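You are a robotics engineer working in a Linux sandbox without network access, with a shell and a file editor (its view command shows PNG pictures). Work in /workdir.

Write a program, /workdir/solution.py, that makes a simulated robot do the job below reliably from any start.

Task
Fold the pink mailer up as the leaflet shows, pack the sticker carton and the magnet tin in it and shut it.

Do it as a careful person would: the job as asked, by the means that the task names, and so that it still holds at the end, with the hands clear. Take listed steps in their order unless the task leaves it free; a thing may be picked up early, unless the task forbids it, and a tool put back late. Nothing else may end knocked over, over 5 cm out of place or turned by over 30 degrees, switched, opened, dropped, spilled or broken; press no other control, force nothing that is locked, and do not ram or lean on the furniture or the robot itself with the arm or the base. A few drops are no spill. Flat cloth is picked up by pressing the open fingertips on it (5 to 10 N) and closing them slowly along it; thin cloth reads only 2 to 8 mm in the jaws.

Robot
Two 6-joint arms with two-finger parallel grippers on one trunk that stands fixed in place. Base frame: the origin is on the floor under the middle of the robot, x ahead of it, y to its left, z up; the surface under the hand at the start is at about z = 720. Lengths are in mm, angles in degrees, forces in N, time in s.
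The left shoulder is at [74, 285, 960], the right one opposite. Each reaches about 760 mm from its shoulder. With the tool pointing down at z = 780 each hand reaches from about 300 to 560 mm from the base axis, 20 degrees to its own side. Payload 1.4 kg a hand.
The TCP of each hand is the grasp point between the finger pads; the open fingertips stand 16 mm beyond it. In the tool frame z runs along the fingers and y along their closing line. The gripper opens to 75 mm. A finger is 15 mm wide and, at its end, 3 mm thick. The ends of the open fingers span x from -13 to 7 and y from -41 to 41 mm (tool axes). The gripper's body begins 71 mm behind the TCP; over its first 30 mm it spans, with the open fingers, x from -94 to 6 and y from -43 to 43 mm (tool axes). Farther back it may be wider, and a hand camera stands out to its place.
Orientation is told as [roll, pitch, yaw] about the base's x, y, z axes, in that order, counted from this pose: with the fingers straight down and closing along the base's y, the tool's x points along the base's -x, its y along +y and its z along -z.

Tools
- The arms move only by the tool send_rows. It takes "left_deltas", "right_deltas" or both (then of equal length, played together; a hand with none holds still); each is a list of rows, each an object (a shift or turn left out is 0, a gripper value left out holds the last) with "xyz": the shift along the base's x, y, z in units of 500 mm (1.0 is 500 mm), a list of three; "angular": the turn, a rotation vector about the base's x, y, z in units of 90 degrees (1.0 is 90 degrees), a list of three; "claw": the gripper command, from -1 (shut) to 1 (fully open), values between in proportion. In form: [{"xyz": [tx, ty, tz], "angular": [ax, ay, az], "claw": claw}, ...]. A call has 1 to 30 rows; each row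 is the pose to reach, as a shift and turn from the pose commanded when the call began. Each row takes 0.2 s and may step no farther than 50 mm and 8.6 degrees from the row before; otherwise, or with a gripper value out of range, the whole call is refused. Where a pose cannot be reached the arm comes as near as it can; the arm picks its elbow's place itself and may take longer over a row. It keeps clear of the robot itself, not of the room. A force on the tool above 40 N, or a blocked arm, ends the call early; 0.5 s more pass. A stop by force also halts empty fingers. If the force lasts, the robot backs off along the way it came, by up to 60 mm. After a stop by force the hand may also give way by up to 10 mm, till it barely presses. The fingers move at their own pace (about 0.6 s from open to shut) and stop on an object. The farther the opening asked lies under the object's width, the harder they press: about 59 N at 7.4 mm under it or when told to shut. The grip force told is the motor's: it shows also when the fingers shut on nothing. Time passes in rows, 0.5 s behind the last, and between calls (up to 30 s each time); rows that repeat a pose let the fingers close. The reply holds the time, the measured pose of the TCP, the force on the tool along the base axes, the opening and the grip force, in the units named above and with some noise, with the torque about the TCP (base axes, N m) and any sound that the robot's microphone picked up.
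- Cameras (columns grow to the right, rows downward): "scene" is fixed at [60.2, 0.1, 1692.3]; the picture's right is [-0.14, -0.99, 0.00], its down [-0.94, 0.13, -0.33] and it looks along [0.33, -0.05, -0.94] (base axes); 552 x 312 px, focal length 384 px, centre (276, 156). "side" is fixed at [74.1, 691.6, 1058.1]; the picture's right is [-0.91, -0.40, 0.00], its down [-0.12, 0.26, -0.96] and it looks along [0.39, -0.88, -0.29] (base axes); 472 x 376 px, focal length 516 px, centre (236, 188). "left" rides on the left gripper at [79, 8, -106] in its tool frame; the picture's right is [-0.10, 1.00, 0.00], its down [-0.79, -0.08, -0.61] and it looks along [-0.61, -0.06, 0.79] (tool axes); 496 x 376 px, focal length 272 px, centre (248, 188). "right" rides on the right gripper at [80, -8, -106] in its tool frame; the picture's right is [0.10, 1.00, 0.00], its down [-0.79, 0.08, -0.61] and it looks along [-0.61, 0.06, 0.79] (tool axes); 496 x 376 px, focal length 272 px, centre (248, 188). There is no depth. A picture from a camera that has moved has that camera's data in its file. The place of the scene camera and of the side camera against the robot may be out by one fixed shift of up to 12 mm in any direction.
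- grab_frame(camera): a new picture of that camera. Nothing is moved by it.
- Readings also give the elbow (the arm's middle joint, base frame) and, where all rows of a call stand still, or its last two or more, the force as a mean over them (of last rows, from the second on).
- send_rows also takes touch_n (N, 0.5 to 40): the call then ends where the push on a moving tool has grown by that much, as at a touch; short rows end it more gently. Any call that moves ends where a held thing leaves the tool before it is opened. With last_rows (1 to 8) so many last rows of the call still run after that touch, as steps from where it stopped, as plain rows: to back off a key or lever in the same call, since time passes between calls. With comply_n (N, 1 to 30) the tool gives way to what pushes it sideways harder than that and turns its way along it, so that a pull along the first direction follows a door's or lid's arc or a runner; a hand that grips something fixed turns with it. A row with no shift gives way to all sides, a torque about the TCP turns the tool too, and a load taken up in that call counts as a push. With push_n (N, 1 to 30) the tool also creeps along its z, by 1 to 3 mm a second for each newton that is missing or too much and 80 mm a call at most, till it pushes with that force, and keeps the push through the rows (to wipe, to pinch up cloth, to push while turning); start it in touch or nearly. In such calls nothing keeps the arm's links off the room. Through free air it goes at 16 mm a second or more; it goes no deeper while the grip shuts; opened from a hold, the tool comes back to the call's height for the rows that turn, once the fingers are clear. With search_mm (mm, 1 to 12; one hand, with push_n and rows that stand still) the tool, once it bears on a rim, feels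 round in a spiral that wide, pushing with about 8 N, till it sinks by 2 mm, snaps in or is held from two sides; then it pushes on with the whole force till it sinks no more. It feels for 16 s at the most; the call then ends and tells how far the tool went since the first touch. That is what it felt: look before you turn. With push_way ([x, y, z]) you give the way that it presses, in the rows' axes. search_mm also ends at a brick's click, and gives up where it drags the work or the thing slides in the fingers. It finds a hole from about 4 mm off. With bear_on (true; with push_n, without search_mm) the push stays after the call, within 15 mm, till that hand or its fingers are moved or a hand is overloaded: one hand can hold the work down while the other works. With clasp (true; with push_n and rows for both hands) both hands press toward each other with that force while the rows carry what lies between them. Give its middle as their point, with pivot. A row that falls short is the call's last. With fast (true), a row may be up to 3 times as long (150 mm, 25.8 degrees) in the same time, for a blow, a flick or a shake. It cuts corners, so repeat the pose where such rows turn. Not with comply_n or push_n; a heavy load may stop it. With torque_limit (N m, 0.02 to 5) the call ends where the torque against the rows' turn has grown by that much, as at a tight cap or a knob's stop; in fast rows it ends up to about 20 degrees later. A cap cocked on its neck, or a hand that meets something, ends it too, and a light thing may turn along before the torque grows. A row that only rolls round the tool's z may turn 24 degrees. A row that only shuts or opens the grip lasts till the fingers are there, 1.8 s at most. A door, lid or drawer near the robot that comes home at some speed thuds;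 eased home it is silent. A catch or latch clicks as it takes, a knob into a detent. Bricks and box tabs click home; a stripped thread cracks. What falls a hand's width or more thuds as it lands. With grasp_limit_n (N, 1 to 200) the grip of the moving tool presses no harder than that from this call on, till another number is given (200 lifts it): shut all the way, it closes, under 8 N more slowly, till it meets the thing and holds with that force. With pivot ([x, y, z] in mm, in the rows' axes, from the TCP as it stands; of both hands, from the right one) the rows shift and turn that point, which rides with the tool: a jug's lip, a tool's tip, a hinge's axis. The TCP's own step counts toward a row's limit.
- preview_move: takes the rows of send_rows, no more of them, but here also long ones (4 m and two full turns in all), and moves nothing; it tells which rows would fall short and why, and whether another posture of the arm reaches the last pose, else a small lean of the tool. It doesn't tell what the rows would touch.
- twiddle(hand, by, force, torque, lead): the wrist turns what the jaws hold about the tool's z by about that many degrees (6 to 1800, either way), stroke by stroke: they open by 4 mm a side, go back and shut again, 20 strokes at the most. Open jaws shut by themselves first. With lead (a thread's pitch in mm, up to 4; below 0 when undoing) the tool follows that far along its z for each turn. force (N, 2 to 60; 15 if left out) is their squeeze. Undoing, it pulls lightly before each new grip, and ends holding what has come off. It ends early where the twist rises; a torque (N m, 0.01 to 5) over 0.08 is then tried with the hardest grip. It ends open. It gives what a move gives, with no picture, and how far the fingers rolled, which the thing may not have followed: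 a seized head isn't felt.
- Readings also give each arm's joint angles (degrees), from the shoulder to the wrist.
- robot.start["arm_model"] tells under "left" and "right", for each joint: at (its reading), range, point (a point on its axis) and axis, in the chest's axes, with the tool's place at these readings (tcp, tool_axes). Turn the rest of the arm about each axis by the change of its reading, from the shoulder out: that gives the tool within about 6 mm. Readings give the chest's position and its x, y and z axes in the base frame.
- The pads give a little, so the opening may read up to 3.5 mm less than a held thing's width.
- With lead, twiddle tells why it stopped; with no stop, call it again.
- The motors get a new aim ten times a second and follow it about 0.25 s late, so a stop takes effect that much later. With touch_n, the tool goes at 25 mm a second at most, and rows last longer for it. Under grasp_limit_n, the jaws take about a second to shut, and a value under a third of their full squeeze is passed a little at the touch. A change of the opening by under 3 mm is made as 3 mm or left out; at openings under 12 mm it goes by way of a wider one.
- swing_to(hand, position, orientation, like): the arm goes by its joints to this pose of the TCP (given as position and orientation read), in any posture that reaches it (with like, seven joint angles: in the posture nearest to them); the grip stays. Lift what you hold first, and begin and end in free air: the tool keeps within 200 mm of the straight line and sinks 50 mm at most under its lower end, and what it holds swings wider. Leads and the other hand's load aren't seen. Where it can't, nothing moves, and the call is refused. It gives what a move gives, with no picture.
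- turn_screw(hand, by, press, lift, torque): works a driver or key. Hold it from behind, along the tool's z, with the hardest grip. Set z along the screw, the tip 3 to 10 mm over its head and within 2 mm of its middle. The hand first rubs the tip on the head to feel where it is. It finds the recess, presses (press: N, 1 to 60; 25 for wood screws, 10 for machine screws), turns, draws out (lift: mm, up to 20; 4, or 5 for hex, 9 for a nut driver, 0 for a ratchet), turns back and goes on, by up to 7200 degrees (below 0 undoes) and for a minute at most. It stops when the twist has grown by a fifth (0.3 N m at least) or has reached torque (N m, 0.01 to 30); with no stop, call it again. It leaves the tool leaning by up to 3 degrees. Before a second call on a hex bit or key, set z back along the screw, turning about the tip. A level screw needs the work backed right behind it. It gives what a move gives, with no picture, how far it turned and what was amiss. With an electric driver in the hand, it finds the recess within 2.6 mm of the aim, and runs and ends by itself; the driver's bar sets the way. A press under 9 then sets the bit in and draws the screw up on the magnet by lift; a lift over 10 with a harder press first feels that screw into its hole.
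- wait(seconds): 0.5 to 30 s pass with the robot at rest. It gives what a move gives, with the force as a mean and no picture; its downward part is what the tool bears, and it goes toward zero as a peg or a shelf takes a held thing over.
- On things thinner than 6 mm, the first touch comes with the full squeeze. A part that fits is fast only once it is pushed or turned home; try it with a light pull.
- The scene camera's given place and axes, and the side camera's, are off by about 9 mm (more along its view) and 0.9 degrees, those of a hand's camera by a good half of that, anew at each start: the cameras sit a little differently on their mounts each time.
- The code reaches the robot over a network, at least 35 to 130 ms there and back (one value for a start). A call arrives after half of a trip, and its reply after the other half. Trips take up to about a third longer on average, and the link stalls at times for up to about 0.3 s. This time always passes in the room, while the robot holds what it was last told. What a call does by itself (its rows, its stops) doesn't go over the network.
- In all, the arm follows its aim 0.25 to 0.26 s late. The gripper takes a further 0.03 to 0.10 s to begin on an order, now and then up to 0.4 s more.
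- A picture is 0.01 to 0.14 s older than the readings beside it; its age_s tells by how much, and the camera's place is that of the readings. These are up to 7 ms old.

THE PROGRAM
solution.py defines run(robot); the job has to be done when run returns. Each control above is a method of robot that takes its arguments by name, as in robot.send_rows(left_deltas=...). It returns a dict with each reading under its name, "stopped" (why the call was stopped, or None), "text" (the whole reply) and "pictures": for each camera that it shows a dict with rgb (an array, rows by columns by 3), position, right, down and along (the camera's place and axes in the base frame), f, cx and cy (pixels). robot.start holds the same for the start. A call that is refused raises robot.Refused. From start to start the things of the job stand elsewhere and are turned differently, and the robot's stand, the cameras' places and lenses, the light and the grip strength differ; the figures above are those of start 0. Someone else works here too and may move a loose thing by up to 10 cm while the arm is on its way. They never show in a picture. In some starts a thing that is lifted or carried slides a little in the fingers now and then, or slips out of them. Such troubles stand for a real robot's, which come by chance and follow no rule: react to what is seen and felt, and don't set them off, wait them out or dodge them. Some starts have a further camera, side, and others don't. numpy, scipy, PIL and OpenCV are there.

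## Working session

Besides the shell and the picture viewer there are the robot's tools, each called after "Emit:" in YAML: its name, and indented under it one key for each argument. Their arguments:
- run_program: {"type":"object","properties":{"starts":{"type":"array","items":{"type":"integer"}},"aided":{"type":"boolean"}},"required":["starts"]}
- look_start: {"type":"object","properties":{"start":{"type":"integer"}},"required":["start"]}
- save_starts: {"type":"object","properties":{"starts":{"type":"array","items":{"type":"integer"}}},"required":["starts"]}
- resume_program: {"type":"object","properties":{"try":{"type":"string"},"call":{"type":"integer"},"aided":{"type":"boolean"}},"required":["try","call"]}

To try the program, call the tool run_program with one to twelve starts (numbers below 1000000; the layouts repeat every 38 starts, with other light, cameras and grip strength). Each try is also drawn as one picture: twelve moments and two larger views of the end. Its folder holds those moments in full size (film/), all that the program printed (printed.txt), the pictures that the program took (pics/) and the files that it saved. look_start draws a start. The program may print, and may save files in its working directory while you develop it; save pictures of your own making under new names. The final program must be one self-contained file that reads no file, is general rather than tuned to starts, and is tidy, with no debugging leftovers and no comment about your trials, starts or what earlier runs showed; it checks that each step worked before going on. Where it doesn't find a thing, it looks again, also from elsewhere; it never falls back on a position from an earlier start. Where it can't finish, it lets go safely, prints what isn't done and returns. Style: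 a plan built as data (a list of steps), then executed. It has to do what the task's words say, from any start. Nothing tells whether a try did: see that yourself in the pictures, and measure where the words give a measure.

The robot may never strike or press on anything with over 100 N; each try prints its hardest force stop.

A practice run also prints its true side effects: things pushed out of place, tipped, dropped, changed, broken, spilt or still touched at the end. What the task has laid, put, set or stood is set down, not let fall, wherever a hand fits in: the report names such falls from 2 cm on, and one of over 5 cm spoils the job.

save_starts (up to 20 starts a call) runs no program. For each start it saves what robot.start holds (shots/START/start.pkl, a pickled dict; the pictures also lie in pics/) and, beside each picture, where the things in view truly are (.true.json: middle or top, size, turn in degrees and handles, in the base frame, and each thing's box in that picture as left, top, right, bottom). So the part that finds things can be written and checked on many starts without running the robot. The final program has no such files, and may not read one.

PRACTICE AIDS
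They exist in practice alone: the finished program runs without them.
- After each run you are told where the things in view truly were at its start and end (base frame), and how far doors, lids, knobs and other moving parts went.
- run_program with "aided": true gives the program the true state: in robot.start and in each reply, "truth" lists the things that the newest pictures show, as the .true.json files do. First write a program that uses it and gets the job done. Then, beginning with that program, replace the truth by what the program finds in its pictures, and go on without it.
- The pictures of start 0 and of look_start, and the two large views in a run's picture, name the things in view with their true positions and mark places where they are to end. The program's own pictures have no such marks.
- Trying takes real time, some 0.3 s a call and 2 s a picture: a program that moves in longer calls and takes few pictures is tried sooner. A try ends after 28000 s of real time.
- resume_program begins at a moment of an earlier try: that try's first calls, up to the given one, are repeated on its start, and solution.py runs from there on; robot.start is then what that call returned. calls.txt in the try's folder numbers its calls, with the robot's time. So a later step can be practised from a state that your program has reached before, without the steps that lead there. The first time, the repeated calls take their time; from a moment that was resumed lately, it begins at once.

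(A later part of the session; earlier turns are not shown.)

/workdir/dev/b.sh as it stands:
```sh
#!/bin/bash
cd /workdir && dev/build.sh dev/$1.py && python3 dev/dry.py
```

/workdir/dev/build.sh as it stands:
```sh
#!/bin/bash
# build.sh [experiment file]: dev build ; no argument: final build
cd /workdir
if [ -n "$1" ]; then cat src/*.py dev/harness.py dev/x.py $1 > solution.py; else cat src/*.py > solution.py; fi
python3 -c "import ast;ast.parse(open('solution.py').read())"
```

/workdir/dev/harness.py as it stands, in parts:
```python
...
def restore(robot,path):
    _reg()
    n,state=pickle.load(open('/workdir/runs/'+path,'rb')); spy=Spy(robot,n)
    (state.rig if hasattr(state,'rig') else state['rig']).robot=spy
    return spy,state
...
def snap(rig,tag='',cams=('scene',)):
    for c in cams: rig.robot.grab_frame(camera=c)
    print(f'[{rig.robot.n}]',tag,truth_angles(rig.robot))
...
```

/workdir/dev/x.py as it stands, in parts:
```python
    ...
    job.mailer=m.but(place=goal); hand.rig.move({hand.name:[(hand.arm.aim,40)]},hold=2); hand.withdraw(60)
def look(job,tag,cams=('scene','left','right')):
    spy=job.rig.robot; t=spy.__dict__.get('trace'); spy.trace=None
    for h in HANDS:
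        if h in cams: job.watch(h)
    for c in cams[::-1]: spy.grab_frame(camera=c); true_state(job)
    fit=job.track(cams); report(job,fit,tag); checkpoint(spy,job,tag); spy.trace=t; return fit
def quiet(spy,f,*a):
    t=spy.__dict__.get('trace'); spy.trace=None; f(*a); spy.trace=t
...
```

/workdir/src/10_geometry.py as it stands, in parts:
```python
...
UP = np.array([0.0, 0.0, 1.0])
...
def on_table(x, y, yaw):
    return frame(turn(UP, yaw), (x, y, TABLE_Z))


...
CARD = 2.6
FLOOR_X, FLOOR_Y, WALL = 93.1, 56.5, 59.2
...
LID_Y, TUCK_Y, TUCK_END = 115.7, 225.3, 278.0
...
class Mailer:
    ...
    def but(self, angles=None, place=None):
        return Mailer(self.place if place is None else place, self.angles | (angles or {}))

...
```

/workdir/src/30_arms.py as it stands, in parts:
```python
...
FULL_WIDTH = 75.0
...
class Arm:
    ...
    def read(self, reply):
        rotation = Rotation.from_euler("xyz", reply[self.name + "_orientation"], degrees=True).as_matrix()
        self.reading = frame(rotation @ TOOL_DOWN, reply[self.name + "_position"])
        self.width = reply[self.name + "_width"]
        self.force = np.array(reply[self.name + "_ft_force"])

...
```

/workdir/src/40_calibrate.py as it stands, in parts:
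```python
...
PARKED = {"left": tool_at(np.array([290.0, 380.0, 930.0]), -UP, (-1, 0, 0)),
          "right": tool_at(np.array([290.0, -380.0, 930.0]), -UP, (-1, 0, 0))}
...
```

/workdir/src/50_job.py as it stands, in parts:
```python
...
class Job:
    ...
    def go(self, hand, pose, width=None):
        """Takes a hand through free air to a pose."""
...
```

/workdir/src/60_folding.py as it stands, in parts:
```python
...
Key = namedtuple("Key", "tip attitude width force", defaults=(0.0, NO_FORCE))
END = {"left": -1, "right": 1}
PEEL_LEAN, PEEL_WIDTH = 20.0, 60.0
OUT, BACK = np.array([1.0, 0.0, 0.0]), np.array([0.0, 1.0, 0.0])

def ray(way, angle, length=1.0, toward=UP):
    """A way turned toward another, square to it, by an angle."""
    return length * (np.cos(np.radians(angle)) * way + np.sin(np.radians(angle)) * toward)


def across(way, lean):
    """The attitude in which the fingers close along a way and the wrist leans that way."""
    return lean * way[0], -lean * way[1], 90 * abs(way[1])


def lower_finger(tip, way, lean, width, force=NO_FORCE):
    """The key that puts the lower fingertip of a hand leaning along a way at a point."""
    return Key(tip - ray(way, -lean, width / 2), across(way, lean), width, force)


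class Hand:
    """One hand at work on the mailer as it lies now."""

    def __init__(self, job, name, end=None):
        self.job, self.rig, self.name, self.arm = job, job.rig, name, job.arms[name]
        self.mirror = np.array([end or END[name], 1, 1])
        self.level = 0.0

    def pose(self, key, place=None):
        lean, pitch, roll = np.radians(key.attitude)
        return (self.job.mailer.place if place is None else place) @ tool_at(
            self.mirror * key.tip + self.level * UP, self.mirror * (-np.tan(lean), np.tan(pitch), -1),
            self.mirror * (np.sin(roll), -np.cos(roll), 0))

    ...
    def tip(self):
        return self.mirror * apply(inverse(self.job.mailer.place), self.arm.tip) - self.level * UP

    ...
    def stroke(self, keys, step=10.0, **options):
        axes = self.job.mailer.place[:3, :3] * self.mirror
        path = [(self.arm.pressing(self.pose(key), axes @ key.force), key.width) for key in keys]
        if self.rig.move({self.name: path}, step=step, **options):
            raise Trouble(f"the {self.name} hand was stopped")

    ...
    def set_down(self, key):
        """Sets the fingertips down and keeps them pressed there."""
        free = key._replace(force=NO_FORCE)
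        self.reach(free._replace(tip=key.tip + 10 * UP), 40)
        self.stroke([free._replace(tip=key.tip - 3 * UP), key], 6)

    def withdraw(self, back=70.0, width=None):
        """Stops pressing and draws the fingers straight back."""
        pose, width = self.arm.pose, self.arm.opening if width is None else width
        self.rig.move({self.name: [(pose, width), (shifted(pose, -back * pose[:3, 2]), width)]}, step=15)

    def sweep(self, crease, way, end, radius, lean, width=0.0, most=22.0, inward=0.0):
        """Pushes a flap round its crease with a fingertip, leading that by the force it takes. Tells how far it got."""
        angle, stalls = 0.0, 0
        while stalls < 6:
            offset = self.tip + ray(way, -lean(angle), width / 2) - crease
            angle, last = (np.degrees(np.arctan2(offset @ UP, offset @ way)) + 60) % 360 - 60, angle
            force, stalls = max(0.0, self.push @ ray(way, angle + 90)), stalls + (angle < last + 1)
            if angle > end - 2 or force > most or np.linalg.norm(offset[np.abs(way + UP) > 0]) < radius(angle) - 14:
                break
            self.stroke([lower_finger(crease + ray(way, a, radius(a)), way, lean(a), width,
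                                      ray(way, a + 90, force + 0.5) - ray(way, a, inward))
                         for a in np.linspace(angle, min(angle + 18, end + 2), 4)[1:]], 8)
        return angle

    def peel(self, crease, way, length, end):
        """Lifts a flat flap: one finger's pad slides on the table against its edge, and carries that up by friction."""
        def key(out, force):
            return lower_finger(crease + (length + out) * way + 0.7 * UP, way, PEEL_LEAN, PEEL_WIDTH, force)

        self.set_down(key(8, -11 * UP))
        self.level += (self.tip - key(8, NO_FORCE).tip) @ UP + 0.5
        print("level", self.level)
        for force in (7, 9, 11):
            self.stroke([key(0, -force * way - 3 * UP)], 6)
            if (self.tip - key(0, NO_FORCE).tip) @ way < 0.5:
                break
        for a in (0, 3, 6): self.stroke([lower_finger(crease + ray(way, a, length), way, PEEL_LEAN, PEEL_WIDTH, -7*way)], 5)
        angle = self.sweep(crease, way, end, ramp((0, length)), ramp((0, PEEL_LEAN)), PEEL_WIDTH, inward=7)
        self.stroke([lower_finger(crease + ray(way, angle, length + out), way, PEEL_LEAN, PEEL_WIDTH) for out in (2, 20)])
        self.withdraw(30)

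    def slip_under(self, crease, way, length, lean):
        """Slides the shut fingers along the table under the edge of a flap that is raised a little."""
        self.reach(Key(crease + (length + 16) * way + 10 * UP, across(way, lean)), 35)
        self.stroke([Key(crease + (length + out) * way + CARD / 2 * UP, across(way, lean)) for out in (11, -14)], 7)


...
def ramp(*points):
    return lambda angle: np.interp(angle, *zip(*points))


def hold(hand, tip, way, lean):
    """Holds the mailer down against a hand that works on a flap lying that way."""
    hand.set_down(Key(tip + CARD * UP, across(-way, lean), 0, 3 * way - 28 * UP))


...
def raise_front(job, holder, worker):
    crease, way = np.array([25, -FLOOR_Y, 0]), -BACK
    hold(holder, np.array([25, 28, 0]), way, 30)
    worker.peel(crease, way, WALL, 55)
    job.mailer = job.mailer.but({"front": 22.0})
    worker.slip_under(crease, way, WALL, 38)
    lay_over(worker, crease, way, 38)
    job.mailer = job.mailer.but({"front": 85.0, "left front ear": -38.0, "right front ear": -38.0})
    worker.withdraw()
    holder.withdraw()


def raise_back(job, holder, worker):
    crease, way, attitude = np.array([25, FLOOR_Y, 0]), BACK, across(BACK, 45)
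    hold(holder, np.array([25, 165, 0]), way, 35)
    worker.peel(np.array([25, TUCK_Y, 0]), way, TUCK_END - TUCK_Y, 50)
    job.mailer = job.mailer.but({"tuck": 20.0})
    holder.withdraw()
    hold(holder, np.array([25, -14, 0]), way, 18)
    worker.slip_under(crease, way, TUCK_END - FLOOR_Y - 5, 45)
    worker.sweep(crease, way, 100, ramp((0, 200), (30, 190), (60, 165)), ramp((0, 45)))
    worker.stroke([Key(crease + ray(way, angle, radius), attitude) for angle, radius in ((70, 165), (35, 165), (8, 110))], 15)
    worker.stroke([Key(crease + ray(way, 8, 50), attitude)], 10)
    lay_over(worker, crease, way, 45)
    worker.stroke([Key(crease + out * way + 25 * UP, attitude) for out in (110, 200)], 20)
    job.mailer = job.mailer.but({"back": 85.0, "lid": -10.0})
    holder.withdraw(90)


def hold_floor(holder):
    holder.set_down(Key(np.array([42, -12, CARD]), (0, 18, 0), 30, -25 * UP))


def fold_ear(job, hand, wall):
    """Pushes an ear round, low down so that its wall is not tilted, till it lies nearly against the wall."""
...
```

```bash
cd /workdir
python3 - <<'E'
s=open('src/60_folding.py').read()
a=s.index('    def peel('); b=s.index('    def slip_under')
s=s[:a]+'''    def rock(self, crease, way, length):
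        """Raises a flat flap a little: one finger stands beside its crease, the other takes its edge, and the hand rocks."""
        def key(angle, span, width=0.0, force=27.0):
            inner = crease + (length - min(span, 71)) * way
            return Key(inner + ray(way, angle, span / 2), across(way, -angle), width, -force * UP)

        self.set_down(key(-3, FULL_WIDTH, FULL_WIDTH))
        self.stroke([key(-3, 69)], hold=4, grasp_limit_n=16)
        for angle in (8, 18, 28, 38):
            self.stroke([key(angle, 67)], 6, swing=4)
        self.stroke([key(38, 68, FULL_WIDTH, 8)], hold=2, grasp_limit_n=200)
        self.stroke([Key(key(38, 68).tip + 8 * way + rise * UP, across(way, lean), FULL_WIDTH)
                     for rise, lean in ((25, -25), (55, -5))], 30)

'''+s[b:]
s=s.replace('''    hold(holder, np.array([25, 28, 0]), way, 30)
    worker.peel(crease, way, WALL, 55)
    job.mailer = job.mailer.but({"front": 22.0})
''','''    worker.rock(crease, way, WALL)
    job.mailer = job.mailer.but({"front": 15.0})
    hold(holder, np.array([25, 28, 0]), way, 30)
''')
s=s.replace('''    hold(holder, np.array([25, 165, 0]), way, 35)
    worker.peel(np.array([25, TUCK_Y, 0]), way, TUCK_END - TUCK_Y, 50)
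    job.mailer = job.mailer.but({"tuck": 20.0})
    holder.withdraw()
''','''    worker.rock(np.array([25, TUCK_Y, 0]), way, TUCK_END - TUCK_Y)
    job.mailer = job.mailer.but({"tuck": 15.0})
''')
s=s.replace('PEEL_LEAN, PEEL_WIDTH = 20.0, 60.0\n','')
s=s.replace(', most=22.0, inward=0.0',', most=22.0').replace('''width,
                                      ray(way, a + 90, force + 0.5) - ray(way, a, inward))''','''width, ray(way, a + 90, force + 0.5))''')
s=s.replace(' + self.level * UP','').replace(' - self.level * UP','').replace('        self.level = 0.0\n','')
open('src/60_folding.py','w').write(s)
E
dev/b.sh e18
```

```text
[72]  
  74 r(-25,-82,8.0) w75 F(0,0,-0) | 
  75 r(-49,-115,-61.9) w75 F(0,-0,0) | 
  76 r(-49,-114,-62.0) w0 F(-0,0,0) | 
  77 r(-37,-93,-60.3) w0 F(-0,-0,0) | 
  78 r(-27,-70,-64.5) w0 F(0,-0,-0) | 
  79 r(-17,-47,-74.1) w0 F(0,-0,-0) | 

 (most recent call last):
  File "/workdir/dev/dry.py", line 43, in <module>
    with contextlib.redirect_stdout(out): g['run'](mock)
                                          ~~~~~~~~^^^^^^
  File "solution.py", line 1208, in run
    raise_front(job,L,R); look(job,'front')
    ~~~~~~~~~~~^^^^^^^^^
  File "solution.py", line 1034, in raise_front
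    worker.rock(crease, way, WALL)
    ~~~~~~~~~~~^^^^^^^^^^^^^^^^^^^
  File "solution.py", line 1004, in rock
    self.stroke([key(angle, 67)], 6, swing=4)
    ~~~~~~~~~~~^^^^^^^^^^^^^^^^^^^^^^^^^^^^^^
  File "solution.py", line 960, in stroke
    path = [(self.arm.pressing(self.pose(key), axes @ key.force), key.width) for key in keys]
             ~~~~~~~~~~~~~~~~~^^^^^^^^^^^^^^^^^^^^^^^^^^^^^^^^^^
  File "solution.py", line 574, in pressing
    raise Trouble(f"the {self.name} hand cannot reach")
<run_path>.Trouble: the right hand cannot reach
```

```bash
cd /workdir && sed -i 's/for angle in (8, 18, 28, 38)/for angle in (8, 16, 24, 31)/; s/key(38, 68/key(31, 68/g' src/60_folding.py && dev/b.sh e18
```

```text
dry ok t=114 []
```

Emit:
resume_program:
  try: "025_start19"
  call: 71
  aided: true

```text
start 19: the program ran to its end; ended at 256 s after 97 calls; force stops 0; side effects: none; picture: runs/043_start19/film.png
truly, at the start (base frame, mm): pink mailer middle [436.0, -38.0, 721.0], turned -84.0 degrees; sticker carton middle [576.0, 327.0, 728.0], turned -65.0 degrees; pink mailer inside top [440.0, -37.0, 723.0], turned -84.0 degrees; magnet tin middle [585.0, -243.0, 728.0], turned -157.0 degrees; pink mailer left front ear middle [339.0, 67.0, 721.0], turned to -0.0 degrees (shut 90.0, open 0.0); pink mailer left inner wall middle [415.0, 149.0, 721.0], turned to 0.0 degrees (shut 90.0, open 0.0); pink mailer left wall top middle [418.0, 117.0, 721.0], turned to 0.0 degrees (shut 90.0, open 0.0); pink mailer left outer wall middle [422.0, 85.0, 721.0], turned to -0.0 degrees (shut 90.0, open 0.0); pink mailer front wall middle [351.0, -47.0, 721.0], turned to -0.0 degrees (shut 90.0, open 0.0); pink mailer left back ear middle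 [507.0, 86.0, 721.0], turned to 0.0 degrees (shut 90.0, open 0.0); pink mailer back wall middle [521.0, -28.0, 721.0], turned to -0.0 degrees (shut 90.0, open 0.0); pink mailer left lid wing middle [594.0, 85.0, 721.0], turned to 0.0 degrees (shut 90.0, open 0.0); pink mailer right front ear middle [365.0, -161.0, 721.0], turned to 0.0 degrees (shut 90.0, open 0.0); pink mailer right outer wall middle [450.0, -160.0, 721.0], turned to -0.0 degrees (shut 90.0, open 0.0); pink mailer right inner wall middle [457.0, -225.0, 721.0], turned to 0.0 degrees (shut 90.0, open 0.0); pink mailer lid middle [605.0, -19.0, 721.0], turned to 0.0 degrees (shut 90.0, open 0.0)
truly, at the end (base frame, mm): pink mailer middle [415.0, -32.0, 722.0], turned 6.0 degrees; sticker carton middle [576.0, 327.0, 728.0], turned -65.0 degrees; pink mailer inside top [415.0, -28.0, 723.0], turned 6.0 degrees; magnet tin middle [585.0, -243.0, 728.0], turned -157.0 degrees; pink mailer tuck flap middle [397.0, 141.0, 877.0], turned to 14.2 degrees (shut 90.0, open 0.0); pink mailer left lid wing middle [299.0, 86.0, 811.0], turned to 0.1 degrees (shut 90.0, open 0.0); pink mailer lid middle [402.0, 96.0, 810.0], turned to 0.4 degrees (shut 90.0, open 0.0); pink mailer left front ear middle [315.0, -117.0, 749.0], turned to -43.1 degrees (shut 90.0, open 0.0); pink mailer front wall middle [421.0, -89.0, 751.0], turned to 87.9 degrees (shut 90.0, open 0.0); pink mailer left outer wall middle [293.0, -44.0, 721.0], turned to -0.5 degrees (shut 90.0, open 0.0); pink mailer left back ear middle [293.0, 30.0, 743.0], turned to 0.0 degrees (shut 90.0, open 0.0); pink mailer right front ear middle [530.0, -94.0, 749.0], turned to -43.1 degrees (shut 90.0, open 0.0); pink mailer left wall top middle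 [260.0, -48.0, 721.0], turned to 0.1 degrees (shut 90.0, open 0.0); pink mailer back wall middle [407.0, 43.0, 745.0], turned to 50.9 degrees (shut 90.0, open 0.0); pink mailer right lid wing middle [505.0, 107.0, 811.0], turned to 0.0 degrees (shut 90.0, open 0.0); pink mailer left inner wall middle [228.0, -51.0, 721.0], turned to -0.0 degrees (shut 90.0, open 0.0)
truly, parts that move: pink mailer left front ear turns from 90 (shut) to 0 (open) degrees: -0 at the start, -78.9 to -0 on the way, -43.1 at the end; pink mailer left inner wall turns from 90 (shut) to 0 (open) degrees: 0 at the start, 0 to 0 on the way, -0 at the end; pink mailer left wall top turns from 90 (shut) to 0 (open) degrees: 0 at the start, 0 to 0.1 on the way, 0.1 at the end; pink mailer left outer wall turns from 90 (shut) to 0 (open) degrees: -0 at the start, -0.5 to -0 on the way, -0.5 at the end; pink mailer front wall turns from 90 (shut) to 0 (open) degrees: -0 at the start, -0 to 161.7 on the way, 87.9 at the end; pink mailer left back ear turns from 90 (shut) to 0 (open) degrees: 0 at the start, 0 to 0 on the way, 0 at the end; pink mailer back wall turns from 90 (shut) to 0 (open) degrees: -0 at the start, -0 to 106.3 on the way, 50.9 at the end; pink mailer left lid wing turns from 90 (shut) to 0 (open) degrees: 0 at the start, 0 to 0.1 on the way, 0.1 at the end
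,5,1) | fw=57
  97 r(-25,-68,45.7) w0 F(0,4,1) | fw=78
  98 r(-25,-52,46.1) w0 F(0,5,-0) | fw=98
  99 r(-24,-38,43.0) w0 F(-0,5,-2) | fw=115
  100 r(-25,-24,33.5) w0 F(-0,3,-3) | fw=134
  101 r(-25,-21,29.6) w0 F(0,6,-9) | fw=140 lfe=-10 rfe=-10
  102 r(-25,-18,23.7) w0 F(0,8,-14) | fw=147 lfe=-28 rfe=-28
  103 r(-25,-15,14.1) w0 F(0,6,-18) | fw=160 lfe=-72 rfe=-72
  104 r(-25,-14,12.3) w0 F(0,6,-21) | fw=161 lfe=-78 rfe=-78
  105 r(-25,-14,11.9) w0 F(0,6,-24) | 
  106 r(-26,-15,10.9) w0 F(0,6,-27) | 
  107 r(-25,-80,36.9) w0 F(-0,-1,1) | fw=95 lfe=-43 rfe=-43
  108 r(-26,-123,88.8) w0 F(-0,-1,1) | 
  109 l(-28,64,54.3) w0 F(0,1,1) | 
[117] front seen [425.9 -14.9] -3.7 front=94 lt=-0 lfe=-46 rfe=-43 share 0.85 n 859
     true box [427.0, -15.0, 722.0] yaw -4.0 tilt 0 fw=95 lfe=-43 rfe=-43
== checkpoint 117 front t=173.5
  119 l(-24,243,10.6) w75 F(-0,0,-1) | 
  122 l(-27,245,-5.2) w75 F(-0,-0,-26) | 
  123 l(-27,245,-5.3) w72 F(-0,-0,-26) | y=-13
  124 l(-28,242,-0.9) w71 F(0,0,-24) | tf=10
  125 l(-27,240,3.6) w70 F(0,0,-25) | tf=20
  126 l(-28,237,8.5) w69 F(0,0,-25) | tf=31
  127 l(-28,235,11.6) w66 F(1,0,-26) | tf=40
  128 l(-26,241,17.8) w74 F(0,0,-8) | tf=16 y=-17
  129 l(-26,248,69.9) w74 F(0,-0,1) | 
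  131 r(-26,-17,14.3) w0 F(0,1,-1) | 
  135 r(-27,-17,-2.2) w0 F(-0,3,-26) | fw=89
  137 l(-24,292,12.4) w0 F(0,-1,-1) | 
  140 l(-27,265,-1.8) w0 F(0,-1,0) | 
  141 l(-26,250,53.6) w0 F(0,-2,1) | tf=26 bw=7 l=8
  142 l(-26,216,102.2) w0 F(0,-2,1) | l=14 bw=19
  143 l(-25,164,137.2) w0 F(0,-2,0) | tf=21 bw=41
  144 l(-27,110,155.9) w0 F(-0,-0,1) | tf=18 l=11 bw=63
  145 l(-26,59,165.5) w0 F(0,-1,-0) | bw=82
  146 l(-26,22,163.1) w0 F(0,-1,-1) | l=10 bw=95
  147 l(-26,166,15.7) w0 F(0,-0,-0) | l=1 bw=41
  148 l(-24,107,8.6) w0 F(0,-1,-1) | bw=50
  149 l(-27,99,19.6) w0 F(0,1,1) | bw=55
  150 l(-27,89,30.2) w0 F(0,0,1) | bw=60
  151 l(-28,78,37.7) w0 F(0,-0,0) | bw=65
  152 l(-27,70,39.2) w0 F(0,-2,0) | bw=69
  153 l(-28,60,41.3) w0 F(0,-3,0) | bw=81
  154 l(-28,50,41.3) w0 F(0,-4,-1) | bw=95
  155 l(-26,44,36.1) w0 F(0,-6,-2) | bw=103 l=-2 tf=17
  156 l(-26,44,23.6) w0 F(0,-9,-4) | bw=106 l=-6
  157 l(-25,79,35.9) w0 F(0,0,1) | bw=68 l=-0 tf=14
  158 l(-24,255,27.3) w0 F(-0,0,-0) | bw=52
  159 r(-30,-42,80.3) w0 F(0,-1,2) | 
[168] back seen [414.4 -31.3] 6.6 front=87 back=51 lid=0 tuck=13 lo=2 lt=-7 lfe=-42 lw=-0 rfe=-42 share 0.85 n 853
     true box [415.0, -32.0, 722.0] yaw 6.0 tilt 0 bw=51 fw=88 lfe=-43 rfe=-43 tf=14
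== checkpoint 168 back t=255.9
```

```bash
cd /workdir && ls runs/043_start19/film && sed -n 2,22p runs/043_start19/printed.txt | cut -c1-100
```

```text
00_105s.png
01_113s.png
02_128s.png
03_134s.png
04_149s.png
05_167s.png
06_174s.png
07_195s.png
08_218s.png
09_231s.png
10_255s.png
11_256s.png
  74 r(-24,-82,12.2) w74 F(0,0,-2) | x=427 y=-14 yaw=-4
  76 r(-24,-85,-3.7) w74 F(-0,0,-26) | 
  77 r(-24,-84,-3.4) w69 F(-0,0,-26) | y=-16
  78 r(-25,-81,1.3) w68 F(0,-0,-26) | fw=8
  79 r(-25,-80,6.7) w68 F(0,-0,-27) | fw=18
  80 r(-25,-77,10.7) w67 F(1,0,-26) | fw=28
  81 r(-26,-78,13.6) w61 F(1,1,-25) | fw=35
  82 r(-25,-84,21.4) w74 F(0,1,-9) | fw=14
  83 r(-25,-86,69.1) w75 F(-0,0,1) | 
  85 l(-26,28,15.0) w0 F(0,-0,-1) | 
  87 l(-27,32,-4.8) w0 F(-0,-3,-26) | 
  89 r(-24,-133,11.9) w0 F(-0,1,-1) | 
  91 r(-25,-111,-0.1) w0 F(0,4,-2) | 
  92 r(-25,-110,9.0) w0 F(-0,1,1) | fw=20
  93 r(-25,-106,15.8) w0 F(-0,2,2) | fw=27
  94 r(-25,-103,22.0) w0 F(-0,3,2) | fw=34
  95 r(-25,-98,28.5) w0 F(0,5,1) | fw=42
  96 r(-25,-86,38.9) w0 F(0,5,1) | fw=57
  97 r(-25,-68,45.7) w0 F(0,4,1) | fw=78
  98 r(-25,-52,46.1) w0 F(0,5,-0) | fw=98
  99 r(-24,-38,43.0) w0 F(-0,5,-2) | fw=115
```

View /workdir/runs/043_start19/film.png

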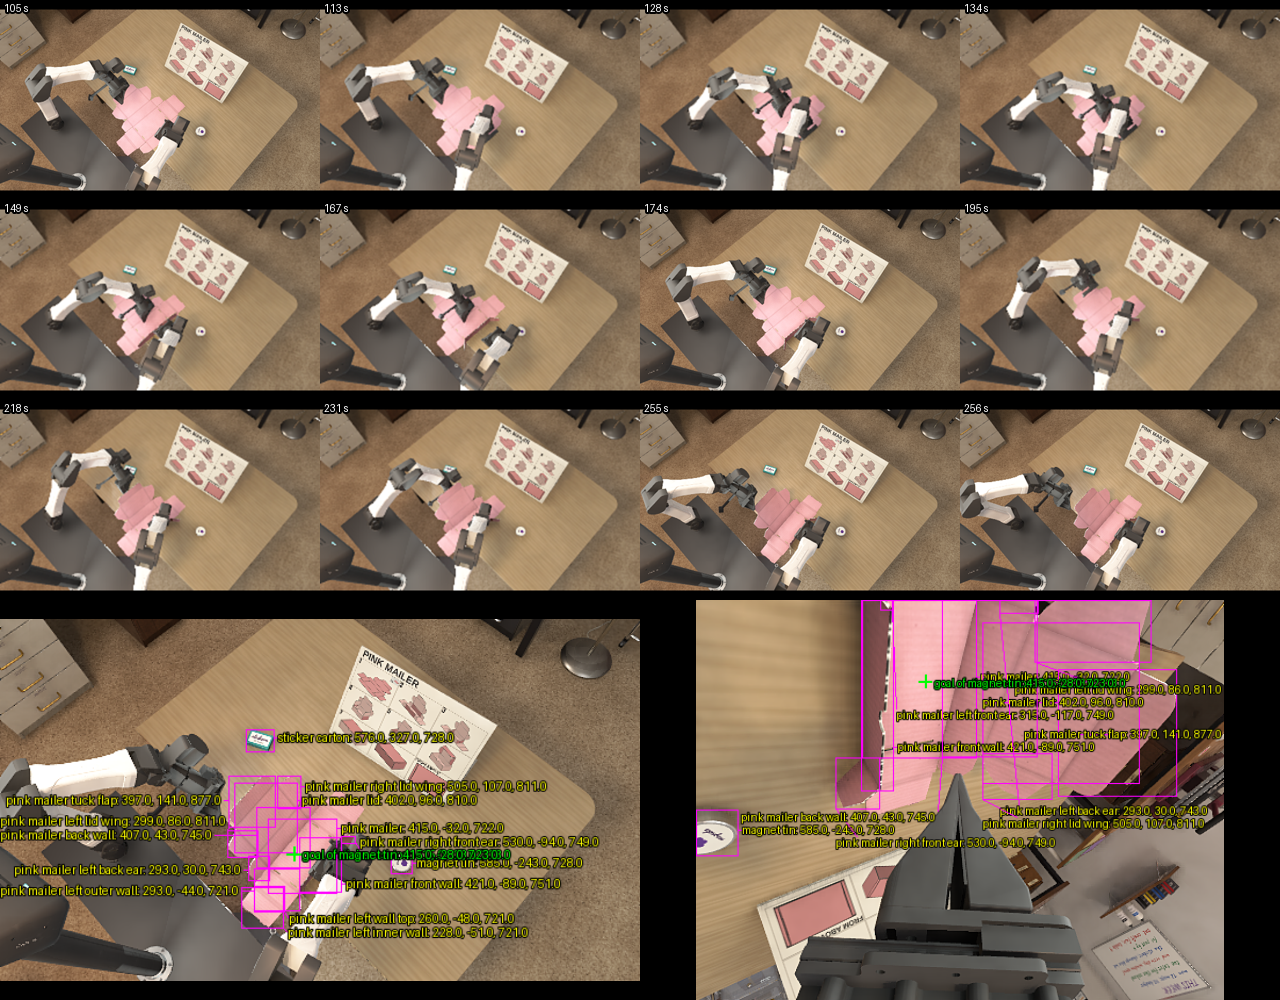

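```bash
cd /workdir
python3 - <<'E'
s=open('src/60_folding.py').read()
a=s.index('    def sweep('); b=s.index('    def rock(')
s=s[:a]+'''    def sweep(self, crease, way, end, radius, lean, most=22.0):
        """Pushes a flap round its crease with the fingertips, leading them by the force it takes. Tells how far it got."""
        angle = -90.0
        for _ in range(30):
            offset = self.tip - crease
            angle, last = (np.degrees(np.arctan2(offset @ UP, offset @ way)) + 60) % 360 - 60, angle
            force = max(0.0, self.push @ ray(way, angle + 90))
            if angle > end - 2 or force > most:
                break
            lead, more = (14, 0.5) if angle > last + 7 else (7, 2.5)
            self.stroke([Key(crease + ray(way, a, radius(a)), across(way, lean(a)), 0, ray(way, a + 82, force + more))
                         for a in np.linspace(angle, min(angle + lead, end + 2), 3)[1:]], 8)
        return angle

'''+s[b:]
a=s.index('def lower_finger'); b=s.index('class Hand')
s=s[:a]+s[b:]
a=s.index('def hold('); b=s.index('def hold_floor')
s=s[:a]+'''def hold(hand, tip, way, lean, against):
    """Holds the mailer down against a hand that works on a flap lying that way."""
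    hand.set_down(Key(tip + CARD * UP, across(-way, lean), 0, against * way - 28 * UP))


def lay_over(hand, crease, way, lean):
    """Pushes a wall over till it lies nearly flat on the floor, so that it springs back to upright."""
    hand.sweep(crease, way, 166, ramp((0, 50), (60, 45)), lean, most=24)
    hand.stroke([Key(crease + ray(way, angle, 45), across(way, lean(angle))) for angle in range(160, 50, -20)], 9)


def raise_front(job, holder, worker):
    crease, way = np.array([25, -FLOOR_Y, 0]), -BACK
    worker.rock(crease, way, WALL)
    job.mailer = job.mailer.but({"front": 15.0})
    hold(holder, np.array([25, 28, 0]), way, 30, 3)
    worker.slip_under(crease, way, WALL, 50)
    lay_over(worker, crease, way, ramp((20, 50), (80, 38)))
    job.mailer = job.mailer.but({"front": 90.0, "left front ear": -42.0, "right front ear": -42.0})
    worker.withdraw()
    holder.withdraw()


def raise_back(job, holder, worker):
    crease, way, attitude = np.array([25, FLOOR_Y, 0]), BACK, across(BACK, 45)
    worker.rock(np.array([25, TUCK_Y, 0]), way, TUCK_END - TUCK_Y)
    job.mailer = job.mailer.but({"tuck": 15.0})
    hold(holder, np.array([25, -16, 0]), way, 15, 6)
    worker.slip_under(crease, way, TUCK_END - FLOOR_Y - 3, 45)
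    worker.sweep(crease, way, 95, ramp((0, 200), (30, 190), (60, 165)), ramp((0, 45)))
    worker.stroke([Key(crease + ray(way, angle, radius), attitude) for angle, radius in ((60, 165), (25, 165), (10, 110))], 20)
    worker.stroke([Key(crease + ray(way, 15, 50), attitude)], 15)
    lay_over(worker, crease, way, ramp((0, 45)))
    worker.stroke([Key(crease + out * way + 25 * UP, attitude) for out in (110, 200)], 20)
    job.mailer = job.mailer.but({"back": 85.0, "lid": -30.0})
    holder.withdraw(90)


'''+s[b:]
open('src/60_folding.py','w').write(s)
E
cat > dev/e20.py <<'E'
def run(robot):
    spy,job=restore(robot,'043_start19/ck_0117.pkl'); rig=job.rig; snap(rig); spy.trace=job
    L,R=Hand(job,'left',-1),Hand(job,'right',-1)
    raise_back(job,R,L); look(job,'back')
    job.go('right',PARKED['right']); quiet(spy,pinch_turn,job,L,on_table(420,0,-90)); look(job,'turned')
    L,R=Hand(job,'left'),Hand(job,'right')
    for w,h in ((R,L),(L,R)):
        quiet(spy,hold_floor,h); fold_ear(job,w,'back'); fold_ear(job,w,'front'); w.withdraw(); h.withdraw(); look(job,'ears')
E
sed -i "s/^def look(job,tag,cams=('scene','left','right')):/&\n    job.rig.robot.grab_frame(camera='scene'); true_state(job)/" dev/x.py
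dev/b.sh e20
```

```text
dry ok t=162 []
```

```bash
cd /workdir; ls; wc -l src/*.py dev/*.py
```

```text
dev
pics
runs
shots
solution.py
src
src_old
start0
v
   139 src/10_geometry.py
   289 src/20_vision.py
   262 src/30_arms.py
   103 src/40_calibrate.py
   117 src/50_job.py
   175 src/60_folding.py
    32 dev/base0.py
    22 dev/cal_a.py
    35 dev/cal_b.py
    38 dev/cal_c.py
    19 dev/dev_geo.py
    19 dev/dev_tab.py
    45 dev/dry.py
    14 dev/e1.py
    42 dev/e10.py
    59 dev/e11.py
    30 dev/e12.py
    29 dev/e13.py
    12 dev/e14.py
     8 dev/e15.py
    10 dev/e16.py
    13 dev/e17.py
     5 dev/e18.py
    19 dev/e19.py
    17 dev/e2.py
     8 dev/e20.py
    19 dev/e3.py
    21 dev/e4.py
    21 dev/e5.py
    24 dev/e6.py
    23 dev/e7.py
    31 dev/e8.py
    37 dev/e9.py
    89 dev/harness.py
    23 dev/kfit.py
    18 dev/kin0.py
    11 dev/mont.py
    27 dev/off.py
    51 dev/util.py
    27 dev/x.py
    90 dev/x_old.py
  2073 total
```

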